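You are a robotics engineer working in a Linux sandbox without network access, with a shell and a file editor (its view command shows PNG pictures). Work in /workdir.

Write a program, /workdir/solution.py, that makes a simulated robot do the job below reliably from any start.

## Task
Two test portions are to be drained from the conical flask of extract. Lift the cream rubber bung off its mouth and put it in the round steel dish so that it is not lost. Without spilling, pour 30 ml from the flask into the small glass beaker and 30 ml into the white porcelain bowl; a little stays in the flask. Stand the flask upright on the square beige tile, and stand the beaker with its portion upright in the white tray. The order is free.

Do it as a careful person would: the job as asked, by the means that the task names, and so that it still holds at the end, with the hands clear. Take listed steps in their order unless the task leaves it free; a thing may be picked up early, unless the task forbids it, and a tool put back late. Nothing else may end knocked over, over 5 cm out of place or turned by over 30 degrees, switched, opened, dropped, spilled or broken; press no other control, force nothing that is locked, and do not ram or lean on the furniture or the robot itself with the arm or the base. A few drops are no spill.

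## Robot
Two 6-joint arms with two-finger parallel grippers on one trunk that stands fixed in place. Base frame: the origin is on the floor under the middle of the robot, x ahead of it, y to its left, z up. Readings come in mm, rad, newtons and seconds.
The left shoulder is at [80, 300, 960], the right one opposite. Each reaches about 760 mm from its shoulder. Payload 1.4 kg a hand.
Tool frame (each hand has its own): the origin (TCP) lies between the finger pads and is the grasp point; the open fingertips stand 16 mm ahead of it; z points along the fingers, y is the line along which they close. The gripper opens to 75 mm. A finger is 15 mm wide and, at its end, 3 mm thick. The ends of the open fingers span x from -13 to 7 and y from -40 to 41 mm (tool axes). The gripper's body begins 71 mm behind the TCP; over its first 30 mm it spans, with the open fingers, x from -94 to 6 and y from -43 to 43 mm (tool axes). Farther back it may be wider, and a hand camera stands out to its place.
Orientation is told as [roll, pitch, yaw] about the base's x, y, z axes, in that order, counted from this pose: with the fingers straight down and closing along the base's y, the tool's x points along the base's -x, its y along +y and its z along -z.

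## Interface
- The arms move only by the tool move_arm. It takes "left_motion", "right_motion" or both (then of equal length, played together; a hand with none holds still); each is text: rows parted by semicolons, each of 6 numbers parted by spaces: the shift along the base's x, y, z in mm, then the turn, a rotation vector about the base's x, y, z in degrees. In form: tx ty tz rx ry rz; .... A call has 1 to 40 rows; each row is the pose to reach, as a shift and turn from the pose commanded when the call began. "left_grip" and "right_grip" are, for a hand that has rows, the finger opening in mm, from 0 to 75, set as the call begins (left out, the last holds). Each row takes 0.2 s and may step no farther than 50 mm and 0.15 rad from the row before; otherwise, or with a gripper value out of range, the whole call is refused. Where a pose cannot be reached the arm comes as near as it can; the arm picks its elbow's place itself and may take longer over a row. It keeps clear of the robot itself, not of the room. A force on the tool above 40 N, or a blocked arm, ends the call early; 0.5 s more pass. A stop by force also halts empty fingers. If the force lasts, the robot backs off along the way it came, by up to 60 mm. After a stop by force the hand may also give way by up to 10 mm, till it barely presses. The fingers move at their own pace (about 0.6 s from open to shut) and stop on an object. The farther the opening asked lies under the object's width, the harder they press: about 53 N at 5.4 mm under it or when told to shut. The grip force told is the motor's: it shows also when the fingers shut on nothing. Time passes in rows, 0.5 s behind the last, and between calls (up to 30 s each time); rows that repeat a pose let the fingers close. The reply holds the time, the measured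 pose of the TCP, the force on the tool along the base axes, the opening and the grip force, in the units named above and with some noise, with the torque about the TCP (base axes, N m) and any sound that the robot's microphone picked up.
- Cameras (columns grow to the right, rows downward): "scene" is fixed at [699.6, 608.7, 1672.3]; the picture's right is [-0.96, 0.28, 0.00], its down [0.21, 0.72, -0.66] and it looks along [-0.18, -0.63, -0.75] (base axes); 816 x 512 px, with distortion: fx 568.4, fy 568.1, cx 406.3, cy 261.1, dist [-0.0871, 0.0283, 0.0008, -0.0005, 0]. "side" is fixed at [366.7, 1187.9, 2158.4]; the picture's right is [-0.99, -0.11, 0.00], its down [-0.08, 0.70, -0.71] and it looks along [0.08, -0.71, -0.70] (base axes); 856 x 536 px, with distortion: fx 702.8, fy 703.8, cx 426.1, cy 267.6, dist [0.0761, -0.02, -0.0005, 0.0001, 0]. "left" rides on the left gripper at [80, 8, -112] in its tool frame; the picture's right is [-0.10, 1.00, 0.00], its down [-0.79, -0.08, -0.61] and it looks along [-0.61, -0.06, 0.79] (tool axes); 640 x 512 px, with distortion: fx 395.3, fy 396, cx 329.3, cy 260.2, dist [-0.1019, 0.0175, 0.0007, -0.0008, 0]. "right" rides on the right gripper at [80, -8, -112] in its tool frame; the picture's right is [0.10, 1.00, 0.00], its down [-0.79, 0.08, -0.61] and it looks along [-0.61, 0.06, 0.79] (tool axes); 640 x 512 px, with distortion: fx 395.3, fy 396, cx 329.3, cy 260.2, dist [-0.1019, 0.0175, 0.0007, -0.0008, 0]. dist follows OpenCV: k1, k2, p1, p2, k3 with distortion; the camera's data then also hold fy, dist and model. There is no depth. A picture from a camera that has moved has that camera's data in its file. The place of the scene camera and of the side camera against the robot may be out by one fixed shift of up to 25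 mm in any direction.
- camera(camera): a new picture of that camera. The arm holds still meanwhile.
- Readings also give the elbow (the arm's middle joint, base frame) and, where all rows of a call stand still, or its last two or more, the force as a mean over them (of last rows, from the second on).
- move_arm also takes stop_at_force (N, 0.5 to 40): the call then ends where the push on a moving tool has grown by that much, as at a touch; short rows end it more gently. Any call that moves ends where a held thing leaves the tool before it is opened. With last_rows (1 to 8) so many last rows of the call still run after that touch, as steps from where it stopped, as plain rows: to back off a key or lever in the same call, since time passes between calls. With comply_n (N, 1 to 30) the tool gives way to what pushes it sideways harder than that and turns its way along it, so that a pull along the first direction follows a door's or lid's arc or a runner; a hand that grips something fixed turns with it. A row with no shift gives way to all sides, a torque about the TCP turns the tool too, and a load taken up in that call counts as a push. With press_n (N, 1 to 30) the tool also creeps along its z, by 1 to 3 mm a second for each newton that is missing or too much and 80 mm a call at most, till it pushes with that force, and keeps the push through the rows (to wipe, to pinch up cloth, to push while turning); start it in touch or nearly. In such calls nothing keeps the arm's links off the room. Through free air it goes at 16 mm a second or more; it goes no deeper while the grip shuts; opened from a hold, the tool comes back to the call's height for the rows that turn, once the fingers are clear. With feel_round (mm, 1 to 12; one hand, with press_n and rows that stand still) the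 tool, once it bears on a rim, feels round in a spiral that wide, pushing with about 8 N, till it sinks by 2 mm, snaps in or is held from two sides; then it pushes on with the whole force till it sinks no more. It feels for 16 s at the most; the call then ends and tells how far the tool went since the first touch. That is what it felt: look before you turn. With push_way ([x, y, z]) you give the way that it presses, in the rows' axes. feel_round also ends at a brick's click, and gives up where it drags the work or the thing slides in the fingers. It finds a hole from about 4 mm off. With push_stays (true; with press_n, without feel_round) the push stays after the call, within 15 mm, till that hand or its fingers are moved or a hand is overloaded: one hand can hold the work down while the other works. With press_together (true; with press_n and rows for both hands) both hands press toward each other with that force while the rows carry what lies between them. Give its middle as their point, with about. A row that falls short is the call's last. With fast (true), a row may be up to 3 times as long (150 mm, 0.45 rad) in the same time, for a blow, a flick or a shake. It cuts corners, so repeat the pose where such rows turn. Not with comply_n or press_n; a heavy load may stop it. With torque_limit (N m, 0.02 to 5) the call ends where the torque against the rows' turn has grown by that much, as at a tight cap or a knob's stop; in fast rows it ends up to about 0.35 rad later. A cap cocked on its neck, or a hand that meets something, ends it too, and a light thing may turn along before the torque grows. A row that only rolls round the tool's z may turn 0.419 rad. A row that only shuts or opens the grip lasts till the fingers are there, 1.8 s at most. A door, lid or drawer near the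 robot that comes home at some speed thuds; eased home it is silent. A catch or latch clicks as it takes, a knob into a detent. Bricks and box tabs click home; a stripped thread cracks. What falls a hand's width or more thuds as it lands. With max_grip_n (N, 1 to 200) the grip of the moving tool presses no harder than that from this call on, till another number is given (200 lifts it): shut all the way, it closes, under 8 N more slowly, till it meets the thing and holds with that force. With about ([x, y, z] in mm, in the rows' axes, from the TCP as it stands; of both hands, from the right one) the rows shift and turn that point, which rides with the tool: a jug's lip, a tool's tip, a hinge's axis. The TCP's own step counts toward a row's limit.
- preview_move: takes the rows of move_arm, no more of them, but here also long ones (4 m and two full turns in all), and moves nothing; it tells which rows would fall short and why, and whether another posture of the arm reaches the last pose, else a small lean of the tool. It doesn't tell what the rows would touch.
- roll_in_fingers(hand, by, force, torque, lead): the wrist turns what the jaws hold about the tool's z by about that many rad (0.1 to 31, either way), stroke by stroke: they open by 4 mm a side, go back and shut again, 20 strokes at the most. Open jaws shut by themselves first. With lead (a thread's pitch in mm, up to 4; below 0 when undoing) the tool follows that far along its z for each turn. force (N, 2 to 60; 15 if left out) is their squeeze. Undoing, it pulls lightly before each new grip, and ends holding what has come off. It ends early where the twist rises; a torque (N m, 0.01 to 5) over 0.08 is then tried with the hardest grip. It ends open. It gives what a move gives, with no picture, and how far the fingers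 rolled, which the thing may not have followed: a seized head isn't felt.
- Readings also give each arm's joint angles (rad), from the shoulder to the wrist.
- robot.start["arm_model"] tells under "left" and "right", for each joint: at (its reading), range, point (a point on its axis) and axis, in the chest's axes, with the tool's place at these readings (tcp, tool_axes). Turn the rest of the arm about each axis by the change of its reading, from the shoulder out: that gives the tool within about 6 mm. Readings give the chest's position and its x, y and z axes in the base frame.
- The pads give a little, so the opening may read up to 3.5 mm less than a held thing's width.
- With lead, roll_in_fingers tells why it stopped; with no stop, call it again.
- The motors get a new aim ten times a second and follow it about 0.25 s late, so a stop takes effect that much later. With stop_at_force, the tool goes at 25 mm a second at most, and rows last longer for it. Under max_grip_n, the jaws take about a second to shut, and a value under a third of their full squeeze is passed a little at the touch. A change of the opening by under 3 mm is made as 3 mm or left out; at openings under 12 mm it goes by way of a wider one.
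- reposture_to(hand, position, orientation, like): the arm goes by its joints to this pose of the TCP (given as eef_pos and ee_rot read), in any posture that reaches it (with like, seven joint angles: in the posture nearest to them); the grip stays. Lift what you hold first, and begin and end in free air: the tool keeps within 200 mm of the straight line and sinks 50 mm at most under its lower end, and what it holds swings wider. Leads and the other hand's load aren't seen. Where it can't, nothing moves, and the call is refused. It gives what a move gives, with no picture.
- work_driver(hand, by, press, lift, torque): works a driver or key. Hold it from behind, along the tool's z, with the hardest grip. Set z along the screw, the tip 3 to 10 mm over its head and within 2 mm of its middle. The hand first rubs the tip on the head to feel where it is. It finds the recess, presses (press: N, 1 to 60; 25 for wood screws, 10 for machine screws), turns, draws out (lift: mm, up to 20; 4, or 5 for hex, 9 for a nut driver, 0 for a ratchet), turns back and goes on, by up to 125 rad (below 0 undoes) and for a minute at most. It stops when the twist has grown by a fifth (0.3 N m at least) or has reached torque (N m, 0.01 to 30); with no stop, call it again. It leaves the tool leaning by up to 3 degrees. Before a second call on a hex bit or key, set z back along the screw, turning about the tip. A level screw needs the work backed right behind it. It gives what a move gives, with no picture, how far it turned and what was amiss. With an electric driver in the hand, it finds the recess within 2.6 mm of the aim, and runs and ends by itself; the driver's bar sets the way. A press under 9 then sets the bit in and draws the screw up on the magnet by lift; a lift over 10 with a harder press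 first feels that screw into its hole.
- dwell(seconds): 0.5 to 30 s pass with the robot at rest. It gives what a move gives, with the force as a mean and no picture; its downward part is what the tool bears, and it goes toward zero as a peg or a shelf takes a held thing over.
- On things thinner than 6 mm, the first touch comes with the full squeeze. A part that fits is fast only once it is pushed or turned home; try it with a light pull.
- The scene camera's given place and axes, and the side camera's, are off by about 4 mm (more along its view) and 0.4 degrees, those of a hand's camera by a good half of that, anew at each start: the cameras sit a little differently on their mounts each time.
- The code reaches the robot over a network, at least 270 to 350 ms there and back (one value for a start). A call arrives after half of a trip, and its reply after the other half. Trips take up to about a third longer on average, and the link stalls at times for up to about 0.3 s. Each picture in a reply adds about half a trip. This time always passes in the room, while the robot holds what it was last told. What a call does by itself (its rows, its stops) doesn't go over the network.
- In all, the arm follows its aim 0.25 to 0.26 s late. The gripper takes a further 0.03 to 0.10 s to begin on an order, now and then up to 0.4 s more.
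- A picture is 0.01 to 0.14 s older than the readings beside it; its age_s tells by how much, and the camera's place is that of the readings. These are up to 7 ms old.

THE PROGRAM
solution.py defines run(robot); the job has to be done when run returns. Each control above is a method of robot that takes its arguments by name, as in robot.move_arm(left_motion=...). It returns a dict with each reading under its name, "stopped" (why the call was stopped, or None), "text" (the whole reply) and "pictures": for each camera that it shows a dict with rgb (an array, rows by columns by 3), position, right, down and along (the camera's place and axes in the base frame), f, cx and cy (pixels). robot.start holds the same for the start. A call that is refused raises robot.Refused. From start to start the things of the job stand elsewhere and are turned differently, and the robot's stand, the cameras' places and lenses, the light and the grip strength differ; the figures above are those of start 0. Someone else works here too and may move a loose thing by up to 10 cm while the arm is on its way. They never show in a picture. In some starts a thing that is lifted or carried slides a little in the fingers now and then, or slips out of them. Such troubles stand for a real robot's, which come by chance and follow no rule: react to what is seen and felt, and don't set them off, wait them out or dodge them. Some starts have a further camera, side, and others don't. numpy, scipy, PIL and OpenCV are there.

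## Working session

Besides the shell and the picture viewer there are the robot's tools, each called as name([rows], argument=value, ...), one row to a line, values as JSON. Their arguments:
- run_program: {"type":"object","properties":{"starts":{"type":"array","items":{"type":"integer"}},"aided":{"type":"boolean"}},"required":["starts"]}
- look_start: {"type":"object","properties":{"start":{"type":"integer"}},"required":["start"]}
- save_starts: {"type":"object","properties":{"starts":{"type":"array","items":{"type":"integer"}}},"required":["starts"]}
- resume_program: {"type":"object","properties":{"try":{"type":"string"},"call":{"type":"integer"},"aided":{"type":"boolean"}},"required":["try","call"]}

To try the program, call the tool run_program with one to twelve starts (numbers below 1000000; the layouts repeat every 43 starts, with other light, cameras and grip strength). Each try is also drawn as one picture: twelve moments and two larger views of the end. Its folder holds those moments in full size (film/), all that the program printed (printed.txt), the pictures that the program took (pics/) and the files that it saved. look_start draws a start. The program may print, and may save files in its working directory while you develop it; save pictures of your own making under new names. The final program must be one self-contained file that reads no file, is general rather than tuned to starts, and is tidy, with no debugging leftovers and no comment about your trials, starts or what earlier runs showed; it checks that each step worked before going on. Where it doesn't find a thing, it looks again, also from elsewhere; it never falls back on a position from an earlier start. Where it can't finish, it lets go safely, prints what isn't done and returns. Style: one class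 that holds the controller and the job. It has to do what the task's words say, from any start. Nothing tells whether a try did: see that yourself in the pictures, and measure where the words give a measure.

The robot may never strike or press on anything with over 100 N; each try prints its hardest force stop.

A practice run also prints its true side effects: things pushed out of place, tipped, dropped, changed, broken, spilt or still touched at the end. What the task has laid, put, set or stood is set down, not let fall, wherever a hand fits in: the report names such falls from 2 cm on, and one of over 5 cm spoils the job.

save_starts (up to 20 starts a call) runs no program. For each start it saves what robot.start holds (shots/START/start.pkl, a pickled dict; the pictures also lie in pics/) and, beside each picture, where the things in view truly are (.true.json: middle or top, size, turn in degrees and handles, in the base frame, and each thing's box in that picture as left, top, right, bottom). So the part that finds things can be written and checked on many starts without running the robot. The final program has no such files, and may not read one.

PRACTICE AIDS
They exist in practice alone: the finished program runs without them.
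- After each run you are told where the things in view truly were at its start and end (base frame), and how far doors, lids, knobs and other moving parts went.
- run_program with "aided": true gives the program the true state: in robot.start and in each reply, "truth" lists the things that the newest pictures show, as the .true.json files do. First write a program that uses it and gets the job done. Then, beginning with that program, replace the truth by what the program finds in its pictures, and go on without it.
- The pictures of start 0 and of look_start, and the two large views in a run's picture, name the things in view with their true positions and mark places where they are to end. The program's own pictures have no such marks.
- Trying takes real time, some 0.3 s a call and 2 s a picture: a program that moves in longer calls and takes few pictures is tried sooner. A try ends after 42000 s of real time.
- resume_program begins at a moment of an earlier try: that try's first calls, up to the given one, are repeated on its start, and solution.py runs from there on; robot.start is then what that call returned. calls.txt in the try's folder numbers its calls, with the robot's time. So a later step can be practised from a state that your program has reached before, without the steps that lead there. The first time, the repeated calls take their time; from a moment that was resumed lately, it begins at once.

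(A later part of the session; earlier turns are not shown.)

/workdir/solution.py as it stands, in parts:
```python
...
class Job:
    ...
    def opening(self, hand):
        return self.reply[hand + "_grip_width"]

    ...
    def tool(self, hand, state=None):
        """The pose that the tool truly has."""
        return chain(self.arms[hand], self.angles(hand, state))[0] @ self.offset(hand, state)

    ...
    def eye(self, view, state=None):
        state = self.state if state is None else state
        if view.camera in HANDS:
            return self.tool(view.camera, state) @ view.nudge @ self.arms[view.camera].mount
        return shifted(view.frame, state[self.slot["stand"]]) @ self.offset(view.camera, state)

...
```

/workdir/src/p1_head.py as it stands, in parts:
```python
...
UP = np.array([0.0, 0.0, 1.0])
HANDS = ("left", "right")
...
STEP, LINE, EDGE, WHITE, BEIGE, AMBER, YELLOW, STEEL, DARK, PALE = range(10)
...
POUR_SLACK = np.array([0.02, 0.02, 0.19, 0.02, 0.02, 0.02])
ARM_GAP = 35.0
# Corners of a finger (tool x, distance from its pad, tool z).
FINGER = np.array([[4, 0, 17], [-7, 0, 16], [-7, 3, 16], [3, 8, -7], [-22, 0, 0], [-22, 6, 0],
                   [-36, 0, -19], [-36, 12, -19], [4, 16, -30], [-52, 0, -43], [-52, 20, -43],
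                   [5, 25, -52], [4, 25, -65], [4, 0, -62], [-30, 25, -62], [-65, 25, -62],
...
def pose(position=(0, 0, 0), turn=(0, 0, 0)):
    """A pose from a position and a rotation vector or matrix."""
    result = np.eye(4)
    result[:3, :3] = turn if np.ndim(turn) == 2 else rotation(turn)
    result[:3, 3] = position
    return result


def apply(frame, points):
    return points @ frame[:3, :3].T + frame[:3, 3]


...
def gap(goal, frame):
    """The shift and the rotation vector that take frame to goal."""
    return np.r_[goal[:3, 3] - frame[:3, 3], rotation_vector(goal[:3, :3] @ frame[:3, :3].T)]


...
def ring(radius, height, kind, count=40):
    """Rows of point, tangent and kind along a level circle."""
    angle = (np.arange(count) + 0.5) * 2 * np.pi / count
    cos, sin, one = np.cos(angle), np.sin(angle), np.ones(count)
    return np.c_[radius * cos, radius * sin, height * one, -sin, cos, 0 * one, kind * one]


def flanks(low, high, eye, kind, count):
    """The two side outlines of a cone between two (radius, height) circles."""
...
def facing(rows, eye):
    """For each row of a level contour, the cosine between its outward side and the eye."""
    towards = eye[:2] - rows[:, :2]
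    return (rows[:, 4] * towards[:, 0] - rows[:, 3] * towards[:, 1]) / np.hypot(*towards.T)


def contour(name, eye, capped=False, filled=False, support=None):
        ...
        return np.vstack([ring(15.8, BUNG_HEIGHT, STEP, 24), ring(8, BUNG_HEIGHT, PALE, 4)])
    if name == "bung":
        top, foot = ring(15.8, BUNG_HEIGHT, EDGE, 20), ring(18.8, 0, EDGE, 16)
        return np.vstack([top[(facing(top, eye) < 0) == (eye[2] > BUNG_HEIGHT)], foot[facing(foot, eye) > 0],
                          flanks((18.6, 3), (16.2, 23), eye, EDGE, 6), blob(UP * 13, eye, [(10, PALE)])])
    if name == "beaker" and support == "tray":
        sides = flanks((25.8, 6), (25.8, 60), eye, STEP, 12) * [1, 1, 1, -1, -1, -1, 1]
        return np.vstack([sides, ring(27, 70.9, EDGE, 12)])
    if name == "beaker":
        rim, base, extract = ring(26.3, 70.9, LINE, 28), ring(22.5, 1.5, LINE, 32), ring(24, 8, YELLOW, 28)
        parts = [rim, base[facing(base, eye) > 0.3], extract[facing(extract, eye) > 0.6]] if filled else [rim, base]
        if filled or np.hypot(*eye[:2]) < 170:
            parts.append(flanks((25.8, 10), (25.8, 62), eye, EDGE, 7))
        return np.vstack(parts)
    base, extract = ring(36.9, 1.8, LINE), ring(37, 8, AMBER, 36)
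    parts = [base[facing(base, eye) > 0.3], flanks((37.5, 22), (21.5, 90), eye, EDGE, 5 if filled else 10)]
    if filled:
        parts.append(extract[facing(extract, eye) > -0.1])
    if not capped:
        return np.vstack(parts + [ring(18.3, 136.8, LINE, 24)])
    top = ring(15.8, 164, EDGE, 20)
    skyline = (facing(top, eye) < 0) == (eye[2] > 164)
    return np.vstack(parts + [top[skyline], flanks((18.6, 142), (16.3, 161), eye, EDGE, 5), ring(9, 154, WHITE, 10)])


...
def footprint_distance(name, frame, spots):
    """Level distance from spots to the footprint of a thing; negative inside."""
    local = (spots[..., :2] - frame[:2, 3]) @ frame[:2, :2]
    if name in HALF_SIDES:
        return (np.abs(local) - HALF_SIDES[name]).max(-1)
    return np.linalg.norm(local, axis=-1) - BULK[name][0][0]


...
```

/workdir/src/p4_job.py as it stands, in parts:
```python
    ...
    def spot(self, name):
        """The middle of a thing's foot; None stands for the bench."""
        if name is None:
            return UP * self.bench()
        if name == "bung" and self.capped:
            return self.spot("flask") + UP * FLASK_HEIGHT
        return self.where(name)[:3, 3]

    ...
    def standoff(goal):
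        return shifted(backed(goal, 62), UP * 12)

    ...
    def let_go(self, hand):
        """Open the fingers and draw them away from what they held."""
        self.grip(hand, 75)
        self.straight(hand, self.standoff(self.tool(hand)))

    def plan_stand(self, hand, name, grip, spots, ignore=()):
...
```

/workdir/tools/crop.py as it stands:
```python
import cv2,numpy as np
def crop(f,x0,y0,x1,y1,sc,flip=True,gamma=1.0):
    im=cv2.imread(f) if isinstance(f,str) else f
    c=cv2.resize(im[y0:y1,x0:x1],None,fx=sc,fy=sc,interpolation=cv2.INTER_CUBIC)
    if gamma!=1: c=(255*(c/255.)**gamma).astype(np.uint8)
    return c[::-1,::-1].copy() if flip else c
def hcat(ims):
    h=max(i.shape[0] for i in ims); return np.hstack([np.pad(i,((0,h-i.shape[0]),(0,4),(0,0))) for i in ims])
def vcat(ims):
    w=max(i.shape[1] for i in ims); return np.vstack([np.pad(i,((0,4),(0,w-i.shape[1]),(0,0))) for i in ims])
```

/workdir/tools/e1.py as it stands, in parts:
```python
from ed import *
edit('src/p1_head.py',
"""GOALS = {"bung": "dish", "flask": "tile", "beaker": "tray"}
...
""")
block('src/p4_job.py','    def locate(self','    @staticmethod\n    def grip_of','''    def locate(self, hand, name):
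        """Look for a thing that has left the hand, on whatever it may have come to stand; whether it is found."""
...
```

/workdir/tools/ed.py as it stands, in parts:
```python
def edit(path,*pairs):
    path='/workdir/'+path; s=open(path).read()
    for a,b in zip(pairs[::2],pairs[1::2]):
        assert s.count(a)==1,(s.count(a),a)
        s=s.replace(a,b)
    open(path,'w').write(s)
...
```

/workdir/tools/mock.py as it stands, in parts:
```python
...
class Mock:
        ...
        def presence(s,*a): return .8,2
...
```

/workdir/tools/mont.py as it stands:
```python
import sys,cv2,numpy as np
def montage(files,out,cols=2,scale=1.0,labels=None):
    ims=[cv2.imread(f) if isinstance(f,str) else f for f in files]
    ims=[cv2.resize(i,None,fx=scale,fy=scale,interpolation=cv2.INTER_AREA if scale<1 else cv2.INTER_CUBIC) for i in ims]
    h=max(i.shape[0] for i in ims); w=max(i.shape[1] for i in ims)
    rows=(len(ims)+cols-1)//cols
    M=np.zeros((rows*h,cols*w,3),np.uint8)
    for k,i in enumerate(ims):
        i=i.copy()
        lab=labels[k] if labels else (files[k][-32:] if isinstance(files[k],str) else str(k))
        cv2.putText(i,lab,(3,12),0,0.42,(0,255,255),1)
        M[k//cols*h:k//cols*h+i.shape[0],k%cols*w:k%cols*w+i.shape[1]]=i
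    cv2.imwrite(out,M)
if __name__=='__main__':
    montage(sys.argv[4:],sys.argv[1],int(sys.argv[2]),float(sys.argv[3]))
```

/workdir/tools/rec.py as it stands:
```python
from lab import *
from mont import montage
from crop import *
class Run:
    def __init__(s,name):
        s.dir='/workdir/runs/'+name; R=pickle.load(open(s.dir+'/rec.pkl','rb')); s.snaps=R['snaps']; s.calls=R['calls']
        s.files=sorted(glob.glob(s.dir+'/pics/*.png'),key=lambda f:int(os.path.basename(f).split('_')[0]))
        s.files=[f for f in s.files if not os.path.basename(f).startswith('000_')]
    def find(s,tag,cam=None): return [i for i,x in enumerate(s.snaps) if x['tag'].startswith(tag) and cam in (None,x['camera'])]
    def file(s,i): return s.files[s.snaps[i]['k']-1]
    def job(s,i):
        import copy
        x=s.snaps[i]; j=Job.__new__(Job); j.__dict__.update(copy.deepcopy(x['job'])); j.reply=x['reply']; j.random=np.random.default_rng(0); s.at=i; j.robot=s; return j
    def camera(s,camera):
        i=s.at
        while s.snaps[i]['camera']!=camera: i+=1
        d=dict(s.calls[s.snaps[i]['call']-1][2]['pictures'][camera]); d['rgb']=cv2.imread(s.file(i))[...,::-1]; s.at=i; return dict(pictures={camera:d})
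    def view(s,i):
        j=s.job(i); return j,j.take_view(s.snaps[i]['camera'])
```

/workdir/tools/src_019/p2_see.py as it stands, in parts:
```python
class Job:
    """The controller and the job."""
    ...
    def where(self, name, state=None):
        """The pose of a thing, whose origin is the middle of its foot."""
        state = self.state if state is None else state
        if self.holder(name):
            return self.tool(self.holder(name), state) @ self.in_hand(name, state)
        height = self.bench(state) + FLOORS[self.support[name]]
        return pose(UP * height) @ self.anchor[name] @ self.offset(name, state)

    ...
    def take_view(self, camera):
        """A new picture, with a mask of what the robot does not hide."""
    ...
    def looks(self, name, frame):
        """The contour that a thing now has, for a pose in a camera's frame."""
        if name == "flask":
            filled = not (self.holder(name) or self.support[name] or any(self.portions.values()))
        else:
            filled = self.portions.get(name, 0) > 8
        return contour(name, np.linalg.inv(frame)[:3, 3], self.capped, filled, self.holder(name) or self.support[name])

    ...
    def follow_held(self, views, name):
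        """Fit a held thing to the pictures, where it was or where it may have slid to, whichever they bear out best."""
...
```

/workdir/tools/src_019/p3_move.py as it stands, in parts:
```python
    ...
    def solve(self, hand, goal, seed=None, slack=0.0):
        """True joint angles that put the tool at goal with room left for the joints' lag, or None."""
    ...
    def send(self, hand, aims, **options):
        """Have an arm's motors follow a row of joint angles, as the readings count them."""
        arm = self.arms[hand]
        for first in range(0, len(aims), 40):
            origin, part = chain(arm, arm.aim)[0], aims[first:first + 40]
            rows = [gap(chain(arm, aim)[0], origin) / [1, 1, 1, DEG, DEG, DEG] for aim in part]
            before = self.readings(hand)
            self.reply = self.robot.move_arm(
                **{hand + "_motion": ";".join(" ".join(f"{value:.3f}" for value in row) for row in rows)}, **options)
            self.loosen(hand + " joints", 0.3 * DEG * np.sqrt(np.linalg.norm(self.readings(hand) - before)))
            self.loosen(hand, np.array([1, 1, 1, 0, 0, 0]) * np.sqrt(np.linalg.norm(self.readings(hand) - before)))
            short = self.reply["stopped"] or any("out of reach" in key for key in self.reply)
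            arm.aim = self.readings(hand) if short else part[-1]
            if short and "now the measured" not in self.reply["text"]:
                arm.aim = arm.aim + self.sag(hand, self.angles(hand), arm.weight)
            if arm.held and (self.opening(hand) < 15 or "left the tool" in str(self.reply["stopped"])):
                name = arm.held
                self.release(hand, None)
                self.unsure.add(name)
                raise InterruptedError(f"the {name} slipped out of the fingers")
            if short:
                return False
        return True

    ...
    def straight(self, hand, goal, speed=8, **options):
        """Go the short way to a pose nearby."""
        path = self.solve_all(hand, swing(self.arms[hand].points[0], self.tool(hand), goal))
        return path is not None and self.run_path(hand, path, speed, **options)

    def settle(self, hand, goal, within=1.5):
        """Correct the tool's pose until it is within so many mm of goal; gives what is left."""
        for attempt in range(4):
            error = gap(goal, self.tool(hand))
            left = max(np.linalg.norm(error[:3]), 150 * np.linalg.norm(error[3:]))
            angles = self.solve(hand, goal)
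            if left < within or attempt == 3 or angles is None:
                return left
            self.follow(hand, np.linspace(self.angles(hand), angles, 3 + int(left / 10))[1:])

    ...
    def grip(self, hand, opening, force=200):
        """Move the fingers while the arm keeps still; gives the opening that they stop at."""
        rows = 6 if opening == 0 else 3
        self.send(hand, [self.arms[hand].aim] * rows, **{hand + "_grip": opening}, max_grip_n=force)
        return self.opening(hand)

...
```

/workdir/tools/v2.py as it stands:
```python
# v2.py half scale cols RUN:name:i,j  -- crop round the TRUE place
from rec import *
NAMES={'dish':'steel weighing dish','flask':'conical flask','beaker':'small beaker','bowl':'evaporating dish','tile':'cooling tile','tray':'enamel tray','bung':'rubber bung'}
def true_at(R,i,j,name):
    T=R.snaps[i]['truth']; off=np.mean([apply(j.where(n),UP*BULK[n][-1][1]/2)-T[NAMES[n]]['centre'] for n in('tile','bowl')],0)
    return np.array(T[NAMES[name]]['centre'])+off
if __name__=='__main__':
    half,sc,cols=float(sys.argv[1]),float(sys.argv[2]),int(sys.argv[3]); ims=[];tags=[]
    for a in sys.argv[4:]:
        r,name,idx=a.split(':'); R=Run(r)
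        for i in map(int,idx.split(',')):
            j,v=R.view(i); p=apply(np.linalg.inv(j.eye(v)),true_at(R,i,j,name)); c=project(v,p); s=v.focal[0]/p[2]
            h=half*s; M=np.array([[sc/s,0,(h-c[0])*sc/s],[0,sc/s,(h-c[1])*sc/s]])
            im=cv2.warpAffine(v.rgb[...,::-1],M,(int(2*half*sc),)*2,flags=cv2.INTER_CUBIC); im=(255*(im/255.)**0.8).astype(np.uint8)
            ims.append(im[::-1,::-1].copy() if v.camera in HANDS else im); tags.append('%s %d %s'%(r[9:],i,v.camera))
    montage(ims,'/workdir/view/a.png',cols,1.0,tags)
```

```bash
cd /workdir; F='s/(tie|bol|dih)(\[[^]]*\]| [-0-9.]+)//g; s/  +/ /g'; awk '$2>149 && $2<205' runs/020_start197/log.txt | sed -E "$F" | cut -c1-170; echo; awk '$2>520' runs/020_start154/log.txt | sed -E "$F" | cut -c1-170
```

```text
 316 149.4 #78 p49 straight left -> True [793, 104, 928] dip 4 w 36.6 err [1.4, 4.4, 12.1] 1.0
 323 149.4 #81 p52 look l try[5,-2,1] flk[6,-1,0] tilt 0.7/1 ber[5,-2,1] | try 0.70 flk 0.70 ber 0.76 slip 0.3
 323 149.4 #81 p52 pick left flask -> True [792, 104, 930] dip 4 w 36.6
 323 149.4 #81 p52 stand left -> False [792, 104, 930] dip 4 w 36.6
 334 149.4 #85 p56 look lr try[6,-2,1] flk[6,-1,0] tilt 0.8/1 ber[5,-2,1] | try 0.68 flk 0.72 ber 0.81 slip 0.4
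 334 149.4 #85 p56 straight left -> False [792, 104, 929] dip 4 w 36.6 err [13.4, 2.2, -23.1] 0.9
 342 149.4 #88 p59 look l try[6,-2,1] flk[5,-1,0] tilt 0.9/1 ber[6,-2,1] | try 0.70 flk 0.70 ber 0.76 slip 0.4
 342 149.4 #88 p59 settle left -> 30.5 [792, 104, 929] dip 5 w 36.6 err [13.5, 2.2, -27.3] 0.9
 342 149.4 #88 p59 straight left -> False [792, 104, 929] dip 5 w 36.6 err [13.5, 2.2, -35.3] 0.9
 350 160.3 #89 p59 straight left -> True [783, 106, 959] dip 6 w 36.6 err [1.4, -0.1, 10.0] 1.3
 350 160.3 #89 p59 lower left -> False [783, 106, 959] dip 6 w 36.6
 351 160.3 #89 p59 stand left -> False [783, 106, 959] dip 6 w 36.6
 352 160.3 #89 p59 stand left tile -> False [783, 106, 959] dip 6 w 36.6
 364 160.3 #93 p63 look lr try[6,-2,1] flk[6,-1,0] tilt 2.0/2 ber[6,-2,1] | try 0.66 flk 0.71 ber 0.77 slip 0.5
 384 173.9 #94 p63 travel left -> True [698, -27, 933] dip 4 w 36.6 err [-0.3, -1.9, 2.4] 0.4
 392 173.9 #98 p67 look lr try[5,-2,1] flk[6,-2,1] tilt 0.2/0 ber[5,-2,1] | try 0.71 flk 0.72 ber 0.67 slip 0.4
 401 179.9 #99 p67 straight left -> True [702, -37, 904] dip 4 w 36.6 err [0.4, 1.0, 1.0] 0.4
 406 179.9 #102 p70 look l try[6,-2,1] flk[6,-2,1] tilt 0.7/1 ber[5,-2,1] | try 0.76 flk 0.57 ber 0.59 slip 0.4
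 412 183.8 #103 p70 settle left -> 0.9 [702, -37, 901] dip 4 w 36.6 err [0.5, 0.8, -0.1] 0.2
 418 186.8 #104 p70 straight left -> True [702, -36, 895] dip 3 w 36.6 err [0.5, -0.1, -2.5] 0.5
 424 189.8 #105 p70 grip left -> 74.4 [702, -36, 896] dip 3 w 74.4
 431 193.2 #106 p70 straight left -> True [668, 17, 903] dip 4 w 74.4 err [1.3, -0.4, 9.0] 1.2
 431 193.2 #106 p70 lower left -> True [668, 17, 903] dip 4 w 74.4
 431 193.2 #106 p70 stand left -> True [668, 17, 903] dip 4 w 74.4
 431 193.2 #106 p70 set_down left -> True [668, 17, 903] dip 4 w 74.4
 431 193.2 #106 p70 travel left -> False [668, 17, 903] dip 4 w 74.4 err [-49.9, -20.7, 61.5] 60.2
 439 197.3 #107 p70 travel left -> True [565, 24, 973] dip 49 w 74.4 err [0.7, 0.3, 1.2] 0.1
 445 197.3 #110 p73 look l try[6,-2,1] flk[6,-1,1] ber[6,-2,1] | try 0.74 flk 0.78 ber 0.73 
 445 197.3 #110 p73 carry left flask -> None [569, 24, 972] dip 49 w 74.4
 456 204.2 #111 p73 travel left -> True [330, 283, 1024] dip 51 w 74.4 err [-0.4, 1.6, -0.5] 0.7
 456 204.2 #111 p73 shift_thing flask -> True 
 459 204.2 #111 p73 arrange -> None 
 459 204.2 #111 p73 travel right -> False [332, -280, 1023] dip 52 w 75.1 err [284.3, 211.5, -46.9] 6.6

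2330 522.3 #299 p191 straight left -> True [671, 65, 874] dip 43 w 53.8 err [2.0, -0.8, 3.9] 0.7
2344 522.3 #302 p194 look l try[4,-4,-2] flk[4,-1,-2] ber[4,-3,-1] tilt 0.8/1 | try 0.74 flk 0.47 ber 0.63 slip 0.0
2344 522.3 #302 p194 pick left beaker -> True [670, 65, 873] dip 43 w 53.8
2387 529.8 #303 p194 travel left -> True [634, 274, 875] dip 43 w 53.3 err [3.5, 0.7, 6.5] 1.1
2407 529.8 #307 p198 look lr try[4,-4,-2] flk[4,-1,-2] ber[5,-1,16] tilt 0.8/5 | try 0.57 flk 0.50 ber 0.10 slip 0.0
2433 535.8 #308 p198 straight left -> True [646, 274, 856] dip 41 w 53.3 err [-3.4, 0.5, -11.1] 1.7
2448 535.8 #311 p201 look l try[4,-4,-2] flk[4,-1,-2] ber[4,0,14] tilt 1.5/7 | try 0.61 flk 0.53 ber 0.00 slip 0.0
2495 544.5 #314 p201 settle left -> 13.5 [651, 275, 852] dip 40 w 52.9 err [-8.1, 0.4, -10.9] 2.4
2530 549.2 #315 p201 straight left -> True [653, 274, 850] dip 39 w 52.7 err [-9.9, 1.6, -17.3] 3.1
2558 552.7 #316 p201 straight left -> False [627, 277, 855] dip 46 w 52.7 err [19.5, -3.4, 39.9] 7.2
2558 552.7 #316 p201 lower left tray -> False [627, 277, 855] dip 46 w 52.7
2600 558.5 #317 p201 travel left -> True [671, 65, 875] dip 43 w 52.7 err [1.4, -0.9, 3.3] 0.7
2621 558.5 #321 p205 look lr try[3,-4,-2] flk[4,-2,-2] ber[5,-3,-2] tilt 6.8/5 | try 0.67 flk 0.46 ber 0.80 slip 1.7
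2623 558.5 #321 p205 look_again tray -> None 
2681 569.9 #322 p205 travel left -> True [634, 276, 897] dip 37 w 52.7 err [3.0, -0.1, 6.3] 1.2
2701 569.9 #326 p209 look lr try[3,-4,-1] flk[4,-2,-2] ber[3,-2,-8] tilt 0.4/5 | try 0.55 flk 0.50 ber 0.11 slip 1.7
2736 577.3 #327 p209 straight left -> True [643, 274, 870] dip 37 w 52.7 err [-0.2, 1.7, -2.2] 0.5
2751 577.3 #330 p212 look l try[3,-4,-1] flk[4,-2,-2] ber[4,-5,-8] tilt 1.6/5 | try 0.60 flk 0.52 ber 0.21 slip 1.7
2765 581.3 #331 p212 settle left -> 0.9 [642, 277, 864] dip 39 w 52.7 err [0.4, -0.9, 0.1] 0.3
2783 584.4 #332 p212 straight left -> True [642, 274, 856] dip 39 w 52.7 err [0.6, 1.2, 0.2] 0.4
2794 586.1 #333 p212 grip left -> 74.7 [642, 275, 856] dip 39 w 74.7
2814 589.8 #334 p212 straight left -> True [594, 277, 904] dip 39 w 74.7 err [0.4, -0.5, 2.4] 0.2
2814 589.8 #334 p212 lower left tray -> True [594, 277, 904] dip 39 w 74.7
2814 589.8 #334 p212 stand left tray -> True [594, 277, 904] dip 39 w 74.7
2829 592.5 #335 p212 travel left -> True [545, 269, 940] dip 57 w 74.7 err [-0.2, -0.1, -0.3] 0.4
2841 592.5 #338 p215 look l try[3,-4,-1] flk[3,-2,-2] ber[3,-3,-3] | try 0.69 flk 0.51 ber 0.64
2841 592.5 #338 p215 carry left beaker -> None [546, 270, 942] dip 56 w 74.7
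2862 598.2 #339 p215 travel left -> True [329, 285, 1023] dip 52 w 74.7 err [1.3, 0.5, -2.1] 0.5
2862 598.2 #339 p215 end
```

```bash
cd /workdir/tools; export OMP_NUM_THREADS=1 OPENBLAS_NUM_THREADS=1; python3 v2.py 75 2.1 4 020_start154:beaker:193,194,195,196,200,203,207,211
```

```text
(no output)
```

View /workdir/view/a.png

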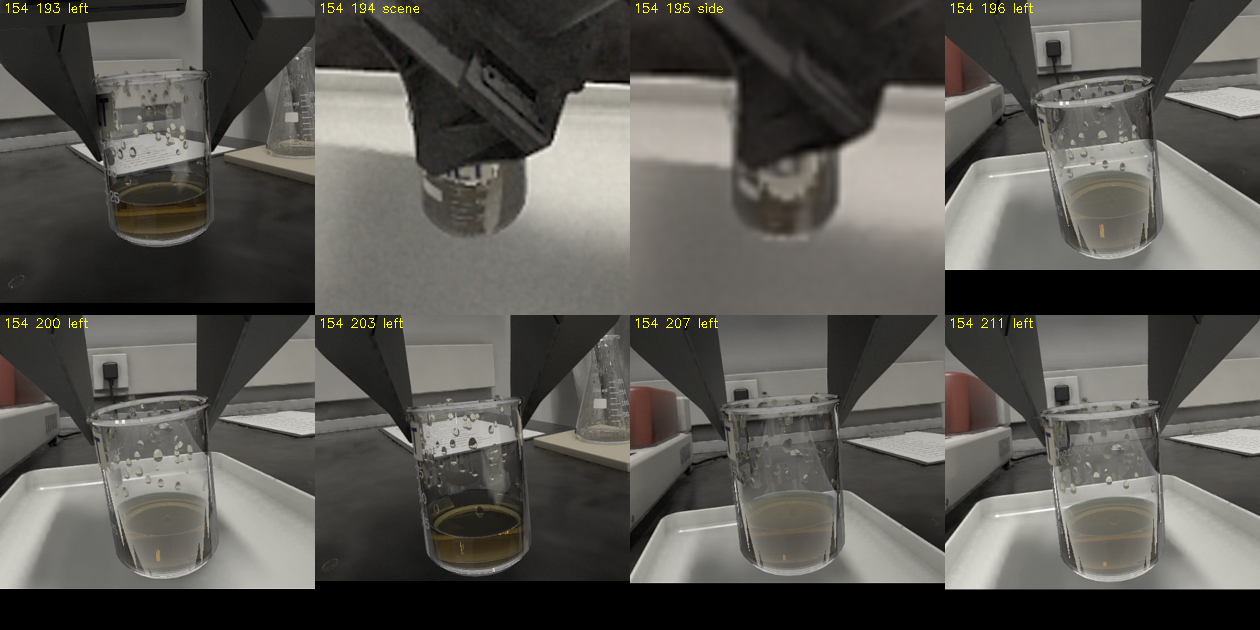

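```bash
cd /workdir/tools; export OMP_NUM_THREADS=1 OPENBLAS_NUM_THREADS=1; cat lab.py | head -20; cat > q12.py <<'E'
from rec import *
import lab
from v2 import true_at
G=Job.looks.__globals__; old=G['contour']
def variant(k):
    def f(name,eye,capped=False,filled=False,support=None):
        if name=='beaker' and support in HANDS and k:
            rim=ring(26.3,70.9,LINE,28); base=ring((23.5,24.5,24.5)[k-1],(0.3,1.0,1.0)[k-1],EDGE,32); base=base[facing(base,eye)>0.3]
            if k==3: base=base*[1,1,1,-1,-1,-1,0]
            return np.vstack([rim,base,flanks((25.8,10),(25.8,62),eye,EDGE,7)])
        return old(name,eye,capped,filled,support)
    return f
for r in sys.argv[1:]:
    R=Run(r); S=R.snaps
    for i,x in enumerate(S):
        if x['camera']=='scene' and x['job']['arms']['left'].held=='beaker' and x['job']['portions']['beaker']>8:
            j=R.job(i)
            if footprint_distance('tray',j.where('tray'),j.spot('beaker'))>0: continue
            out=[]
            for k in (0,1,2,3):
                G['contour']=variant(k)
                for dz in (0,16):
                    j=R.job(i); V=[j.take_view(c) for c in j.fixed+['left']]
                    j.anchor['beaker']=j.anchor['beaker']@pose(UP*dz)
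                    j.follow_held(V,'beaker'); e=apply(j.where('beaker'),UP*36)-true_at(R,i+len(V)-1,j,'beaker')
                    out.append('%.2f %s'%(j.presence(V,'beaker')[0],','.join('%d'%round(a) for a in e)))
                out.append('|')
            print(r[4:],i,*out,flush=True)
E
(python3 q12.py 020_start154 020_start197 020_start99 019_start44 > /tmp/a.txt 2>&1 & python3 q12.py 020_start142 020_start98 019_start74 019_start51 019_start80 > /tmp/b.txt 2>&1; wait); cat /tmp/a.txt /tmp/b.txt
```

```text
import sys,os,json,pickle,time,numpy as np,cv2,glob
sys.path.insert(0,'/workdir/tools')
src=''.join(open(f).read() for f in sorted(glob.glob('/workdir/src/p*.py'))); exec(compile(src,'sol','exec'))
NAMES={'dish':'steel weighing dish','flask':'conical flask','beaker':'small beaker','bowl':'evaporating dish','tile':'cooling tile','tray':'enamel tray'}
def truth(n):
    T={}
    for c in ('left','right','side','scene'):
        f=f'/workdir/shots/{n}/pics/000_{c}.true.json'
        if os.path.exists(f):
            for t in json.load(open(f))['things']: T[t['name']]=t
    return {k:np.array([*T[v]['centre'][:2],np.radians(T[v]['yaw'])]) for k,v in NAMES.items() if v in T}
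class Rob:
    def __init__(s,n): s.start=pickle.load(open(f'/workdir/shots/{n}/start.pkl','rb'))
    def camera(s,camera): return dict(pictures={camera:s.start['pictures'][camera]})
def known(n,rob=None):
    j=Job(rob or Rob(n)); X=truth(n)
    for a in X: j.put(a,X[a],X[a][2],.5); j.unsure.discard(a)
    return j,X
start154 194 0.04 1,2,20 -0.15 1,2,36 | 0.68 3,-6,-3 0.68 3,-5,-2 | 0.68 3,-6,-2 0.67 8,-1,4 | 0.66 3,-6,-2 0.65 2,-6,-1 |
start154 198 0.03 1,2,18 -0.12 1,2,34 | 0.63 2,-4,0 0.67 0,-3,0 | 0.65 1,-4,0 0.67 0,-3,1 | 0.61 2,-5,-1 0.59 2,-5,0 |
start154 205 0.19 -2,0,-2 0.07 -2,1,13 | 0.65 1,-1,3 0.75 4,-5,-2 | 0.68 5,-2,3 0.78 5,-6,-2 | 0.69 2,-1,4 0.67 3,-2,3 |
start154 209 0.19 0,-2,-6 0.11 0,-3,11 | 0.73 4,-7,-4 0.73 3,-6,-3 | 0.70 5,-7,-4 0.74 3,-6,-3 | 0.44 2,-5,-2 0.60 3,-6,-3 |
start197 201 0.12 -2,5,-2 0.07 -2,5,14 | 0.51 -1,2,-1 0.51 -1,2,-1 | 0.51 -1,2,-1 0.52 1,1,-1 | 0.51 -1,2,-1 0.51 0,1,-1 |
start197 205 0.24 0,1,0 0.03 0,0,16 | 0.42 1,0,0 0.46 2,-3,3 | 0.42 1,0,0 0.46 -1,1,1 | 0.44 1,-2,2 0.47 1,-2,3 |
start99 161 0.33 0,4,0 0.07 0,4,16 | 0.22 0,4,0 0.11 0,4,16 | 0.21 0,4,0 0.11 0,4,16 | 0.07 0,4,0 0.05 0,4,16 |
start99 165 0.27 1,3,-4 0.04 1,3,12 | 0.44 0,3,-1 0.43 0,3,-1 | 0.23 1,3,-3 0.10 1,3,12 | 0.02 1,3,-4 0.01 1,3,12 |
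start44 159 0.30 0,-4,1 0.13 -1,-12,9 | 0.46 0,2,-2 0.49 0,-2,3 | 0.50 0,2,-1 0.52 0,0,1 | 0.46 0,1,-1 0.49 0,0,1 |
start44 167 0.25 -1,-2,-1 0.11 -1,-10,7 | 0.56 0,3,-3 0.56 1,2,-2 | 0.54 0,3,-3 0.53 -3,2,1 | 0.50 -1,3,-2 0.53 -3,2,1 |
start44 171 0.33 1,-3,0 0.03 0,-5,14 | 0.51 1,-2,1 0.51 1,-2,1 | 0.49 1,-3,1 0.45 2,-3,2 | 0.41 1,-3,1 0.22 0,-7,12 |
start142 159 0.28 -1,2,-1 0.10 -1,2,15 | 0.45 -2,1,0 0.25 -3,-5,7 | 0.48 -3,1,1 0.48 -3,1,1 | 0.43 0,3,-2 0.22 -3,-5,7 |
start142 163 0.50 -5,-4,0 0.50 -5,-4,0 | 0.49 0,-2,2 0.56 -2,-2,2 | 0.55 -2,-2,2 0.55 -3,-2,2 | 0.17 -1,-1,1 0.43 3,-3,2 |
start98 134 0.36 1,3,1 0.07 2,3,17 | 0.48 2,1,4 0.52 -1,2,5 | 0.51 2,1,4 0.52 -1,2,5 | 0.43 2,1,4 0.51 0,2,5 |
start98 138 0.42 -4,1,4 0.43 -4,1,4 | 0.56 -1,1,4 0.56 -1,1,4 | 0.56 -1,1,5 0.52 0,1,4 | 0.50 1,1,4 0.50 1,1,4 |
start74 215 0.25 -5,0,-4 0.14 -1,-1,17 | 0.54 -4,3,0 0.53 -5,11,-12 | 0.48 -4,3,1 0.54 -5,11,-10 | 0.46 -1,9,-6 0.38 -6,-3,7 |
start74 219 0.32 -5,2,-5 -0.02 -6,2,11 | 0.47 -5,2,-5 0.52 -5,3,-2 | 0.45 -5,2,-5 0.52 -4,4,-5 | 0.19 -4,4,-3 0.19 -7,1,9 |
start51 171 0.21 3,1,0 0.08 3,1,16 | 0.38 4,1,0 0.42 -2,0,6 | 0.32 3,1,1 0.13 3,1,16 | 0.21 3,1,1 0.03 3,1,16 |
start51 175 0.31 3,-2,0 0.00 3,-2,16 | 0.45 2,-2,2 0.12 3,-2,16 | 0.45 2,-1,2 0.45 2,-1,2 | 0.09 3,0,1 0.05 3,-2,16 |
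start80 165 0.30 -2,7,6 0.04 0,7,24 | 0.41 -1,2,-1 0.18 0,7,24 | 0.40 -1,2,0 0.16 0,7,24 | 0.29 -1,2,0 0.07 0,7,24 |
start80 169 0.12 -1,-4,-7 0.04 0,-4,10 | 0.44 -2,-3,-2 0.25 -3,-6,9 | 0.44 -2,-3,-2 0.16 0,-4,10 | 0.15 -1,-4,-6 0.08 0,-4,10 |
```

```bash
cd /workdir/tools; export OMP_NUM_THREADS=1 OPENBLAS_NUM_THREADS=1; sed -e "s/ and x\['job'\]\['portions'\]\['beaker'\]>8//; s/'beaker'))>0: continue/'beaker'))<0: continue/; s/in (0,1,2,3)/in (0,2)/" q12.py > q13.py
(python3 q13.py 020_start154 020_start197 020_start99 019_start44 019_start71 019_start76 > /tmp/a.txt 2>&1 & python3 q13.py 020_start142 020_start98 019_start74 019_start51 019_start80 019_start65 > /tmp/b.txt 2>&1; wait); cat /tmp/a.txt /tmp/b.txt
```

```text
start154 20 0.66 0,-2,1 0.66 0,-2,1 | 0.63 -2,1,3 0.71 -9,6,17 |
start154 23 0.69 0,-2,0 0.69 0,-2,0 | 0.60 0,-2,0 0.61 -2,0,9 |
start154 27 0.66 0,-2,0 0.67 -1,1,3 | 0.59 0,-1,0 0.49 -12,5,11 |
start154 191 0.64 1,0,2 0.65 1,0,2 | 0.59 1,0,1 0.63 0,-1,1 |
start154 201 0.78 2,-3,-1 0.78 2,-3,-1 | 0.79 2,-3,-2 0.79 2,-3,-1 |
start197 20 0.61 1,-1,2 0.61 1,-1,2 | 0.66 1,-1,1 0.71 -4,-1,0 |
start197 23 0.64 1,0,2 0.65 1,0,2 | 0.62 1,-1,1 0.67 -1,0,1 |
start197 27 0.54 1,1,1 0.53 1,1,1 | 0.62 1,0,1 0.63 1,0,1 |
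start197 198 0.47 1,-1,1 0.55 -3,1,2 | 0.60 2,-2,2 0.62 -1,-2,4 |
start99 158 0.48 1,-1,3 0.48 -3,2,6 | 0.52 0,1,4 0.56 -2,1,4 |
start44 156 0.37 1,-1,1 0.10 -1,-2,16 | 0.59 2,-1,1 0.64 1,0,1 |
start44 163 0.39 2,-1,2 0.22 1,-1,2 | 0.56 1,0,1 0.62 1,-1,1 |
start71 191 0.59 1,-2,2 0.58 -3,0,3 | 0.60 0,-2,1 0.64 -3,-2,3 |
start76 176 0.53 2,1,3 0.54 2,1,3 | 0.55 4,0,2 0.56 4,0,3 |
start142 156 0.49 0,-1,2 0.58 -4,2,5 | 0.63 -1,-1,1 0.67 -4,-1,3 |
start98 131 0.47 1,2,1 0.48 -3,3,3 | 0.61 2,3,0 0.68 -3,4,2 |
start74 212 0.56 -3,-3,3 0.55 -3,-3,3 | 0.61 -2,-4,3 0.67 -3,-2,-1 |
start51 168 0.40 2,-1,2 0.09 2,-1,18 | 0.58 1,-2,3 0.59 1,-2,3 |
start80 162 0.55 1,0,1 0.57 3,-2,0 | 0.57 0,1,1 0.58 0,1,1 |
start65 152 0.45 2,-3,2 0.47 4,-4,1 | 0.51 3,-4,1 0.53 3,-4,5 |
start65 159 0.41 0,-1,-2 0.46 2,-3,1 | 0.49 -1,1,-4 0.55 0,-1,-1 |
```

```bash
cd /workdir/tools; export OMP_NUM_THREADS=1 OPENBLAS_NUM_THREADS=1; python3 - <<'E'
from ed import *
edit('src/p1_head.py','''    if name == "beaker":
        rim, base, extract = ring(26.3, 70.9, LINE, 28), ring(22.5, 1.5, LINE, 32), ring(24, 8, YELLOW, 28)
        parts = [rim, base[facing(base, eye) > 0.3], extract[facing(extract, eye) > 0.6]] if filled else [rim, base]
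        if filled or np.hypot(*eye[:2]) < 170:
            parts.append(flanks((25.8, 10), (25.8, 62), eye, EDGE, 7))
        return np.vstack(parts)
''','''    if name == "beaker":
        rim, sides = ring(26.3, 70.9, LINE, 28), flanks((25.8, 10), (25.8, 62), eye, EDGE, 7)
        base, foot, extract = ring(22.5, 1.5, LINE, 32), ring(24.5, 1, EDGE, 32), ring(24, 8, YELLOW, 28)
        if not filled:
            return np.vstack([rim, base, sides] if np.hypot(*eye[:2]) < 170 else [rim, base])
        if support in HANDS:
            return np.vstack([rim, sides, foot[facing(foot, eye) > 0.3]])
        return np.vstack([rim, sides, base[facing(base, eye) > 0.3], extract[facing(extract, eye) > 0.6]])
''')
edit('src/p3_move.py','''        """Correct the tool's pose until it is within so many mm of goal; gives what is left."""
        for attempt in range(4):
            error = gap(goal, self.tool(hand))
            left = max(np.linalg.norm(error[:3]), 150 * np.linalg.norm(error[3:]))
            angles = self.solve(hand, goal)
            if left < within or attempt == 3 or angles is None:
''','''        """Correct the tool's pose until it is within so many mm of goal or is held up; gives what is left."""
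        error = np.full(6, np.inf)
        for attempt in range(4):
            before, error = error, gap(goal, self.tool(hand))
            left = max(np.linalg.norm(error[:3]), 150 * np.linalg.norm(error[3:]))
            held_up = left > 7 and np.linalg.norm((error - before)[:3]) < 0.3 * left
            angles = self.solve(hand, goal)
            if left < within or held_up or attempt == 3 or angles is None:
''')
edit('src/p4_job.py','''        """Open the fingers and draw them away from what they held."""
        self.grip(hand, 75)
        self.straight(hand, self.standoff(self.tool(hand)))
''','''        """Open the fingers and draw them away from what they held; shut on nothing, they draw away first."""
        shut = self.opening(hand) < SHUT
        if not shut:
            self.grip(hand, 75)
        self.straight(hand, self.standoff(self.tool(hand)))
        if shut:
            self.grip(hand, 75)
''')
edit('src/p3_move.py','self.opening(hand) < 15 or','self.opening(hand) < SHUT or')
edit('src/p1_head.py','''ARM_GAP = 35.0
''','''ARM_GAP = 35.0
# With less than this opening, the fingers hold nothing.
SHUT = 15.0
''')
E
(python3 m1.py $(seq 0 19) > /tmp/ma.txt 2>&1 &  python3 m1.py $(seq 20 39) > /tmp/mb.txt 2>&1; wait); cat /tmp/ma.txt /tmp/mb.txt | grep -vc ' done, with'; cat /tmp/ma.txt /tmp/mb.txt | wc -l; cd ..; bash tools/fin.sh; awk 'length>120' solution.py; python3 -m pyflakes solution.py 2>&1 | head; grep -n -iE 'open\(|truth|start [0-9]|run [0-9]|debug' solution.py; tail -5 solution.py; cp -r src tools/src_021
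```

```text
0
40
python3.13: No module named pyflakes
        print("not done: " + "; ".join(self.undone()) if self.undone() else f"done, with {amounts}")


def run(robot):
    Job(robot).work()
```

```bash
python3 -c "
import numpy as np
r=np.random.default_rng(5); L=r.permutation(40); print([int(l+43*r.integers(10,2000)) for l in L]); print(L.tolist())"
```

```text
[43503, 29086, 37760, 80133, 17827, 45618, 28217, 25651, 69404, 13519, 27499, 10613, 13192, 24494, 60220, 50021, 38793, 14957, 68796, 68854, 20583, 5523, 27804, 12928, 68874, 44852, 43849, 25292, 43764, 83218, 20661, 66135, 1650, 27276, 80285, 74954, 7755, 72551, 72713, 39253]
[30, 18, 6, 24, 25, 38, 9, 23, 2, 17, 22, 35, 34, 27, 20, 12, 7, 36, 39, 11, 29, 19, 26, 28, 31, 3, 32, 8, 33, 13, 21, 1, 16, 14, 4, 5, 15, 10, 0, 37]
```

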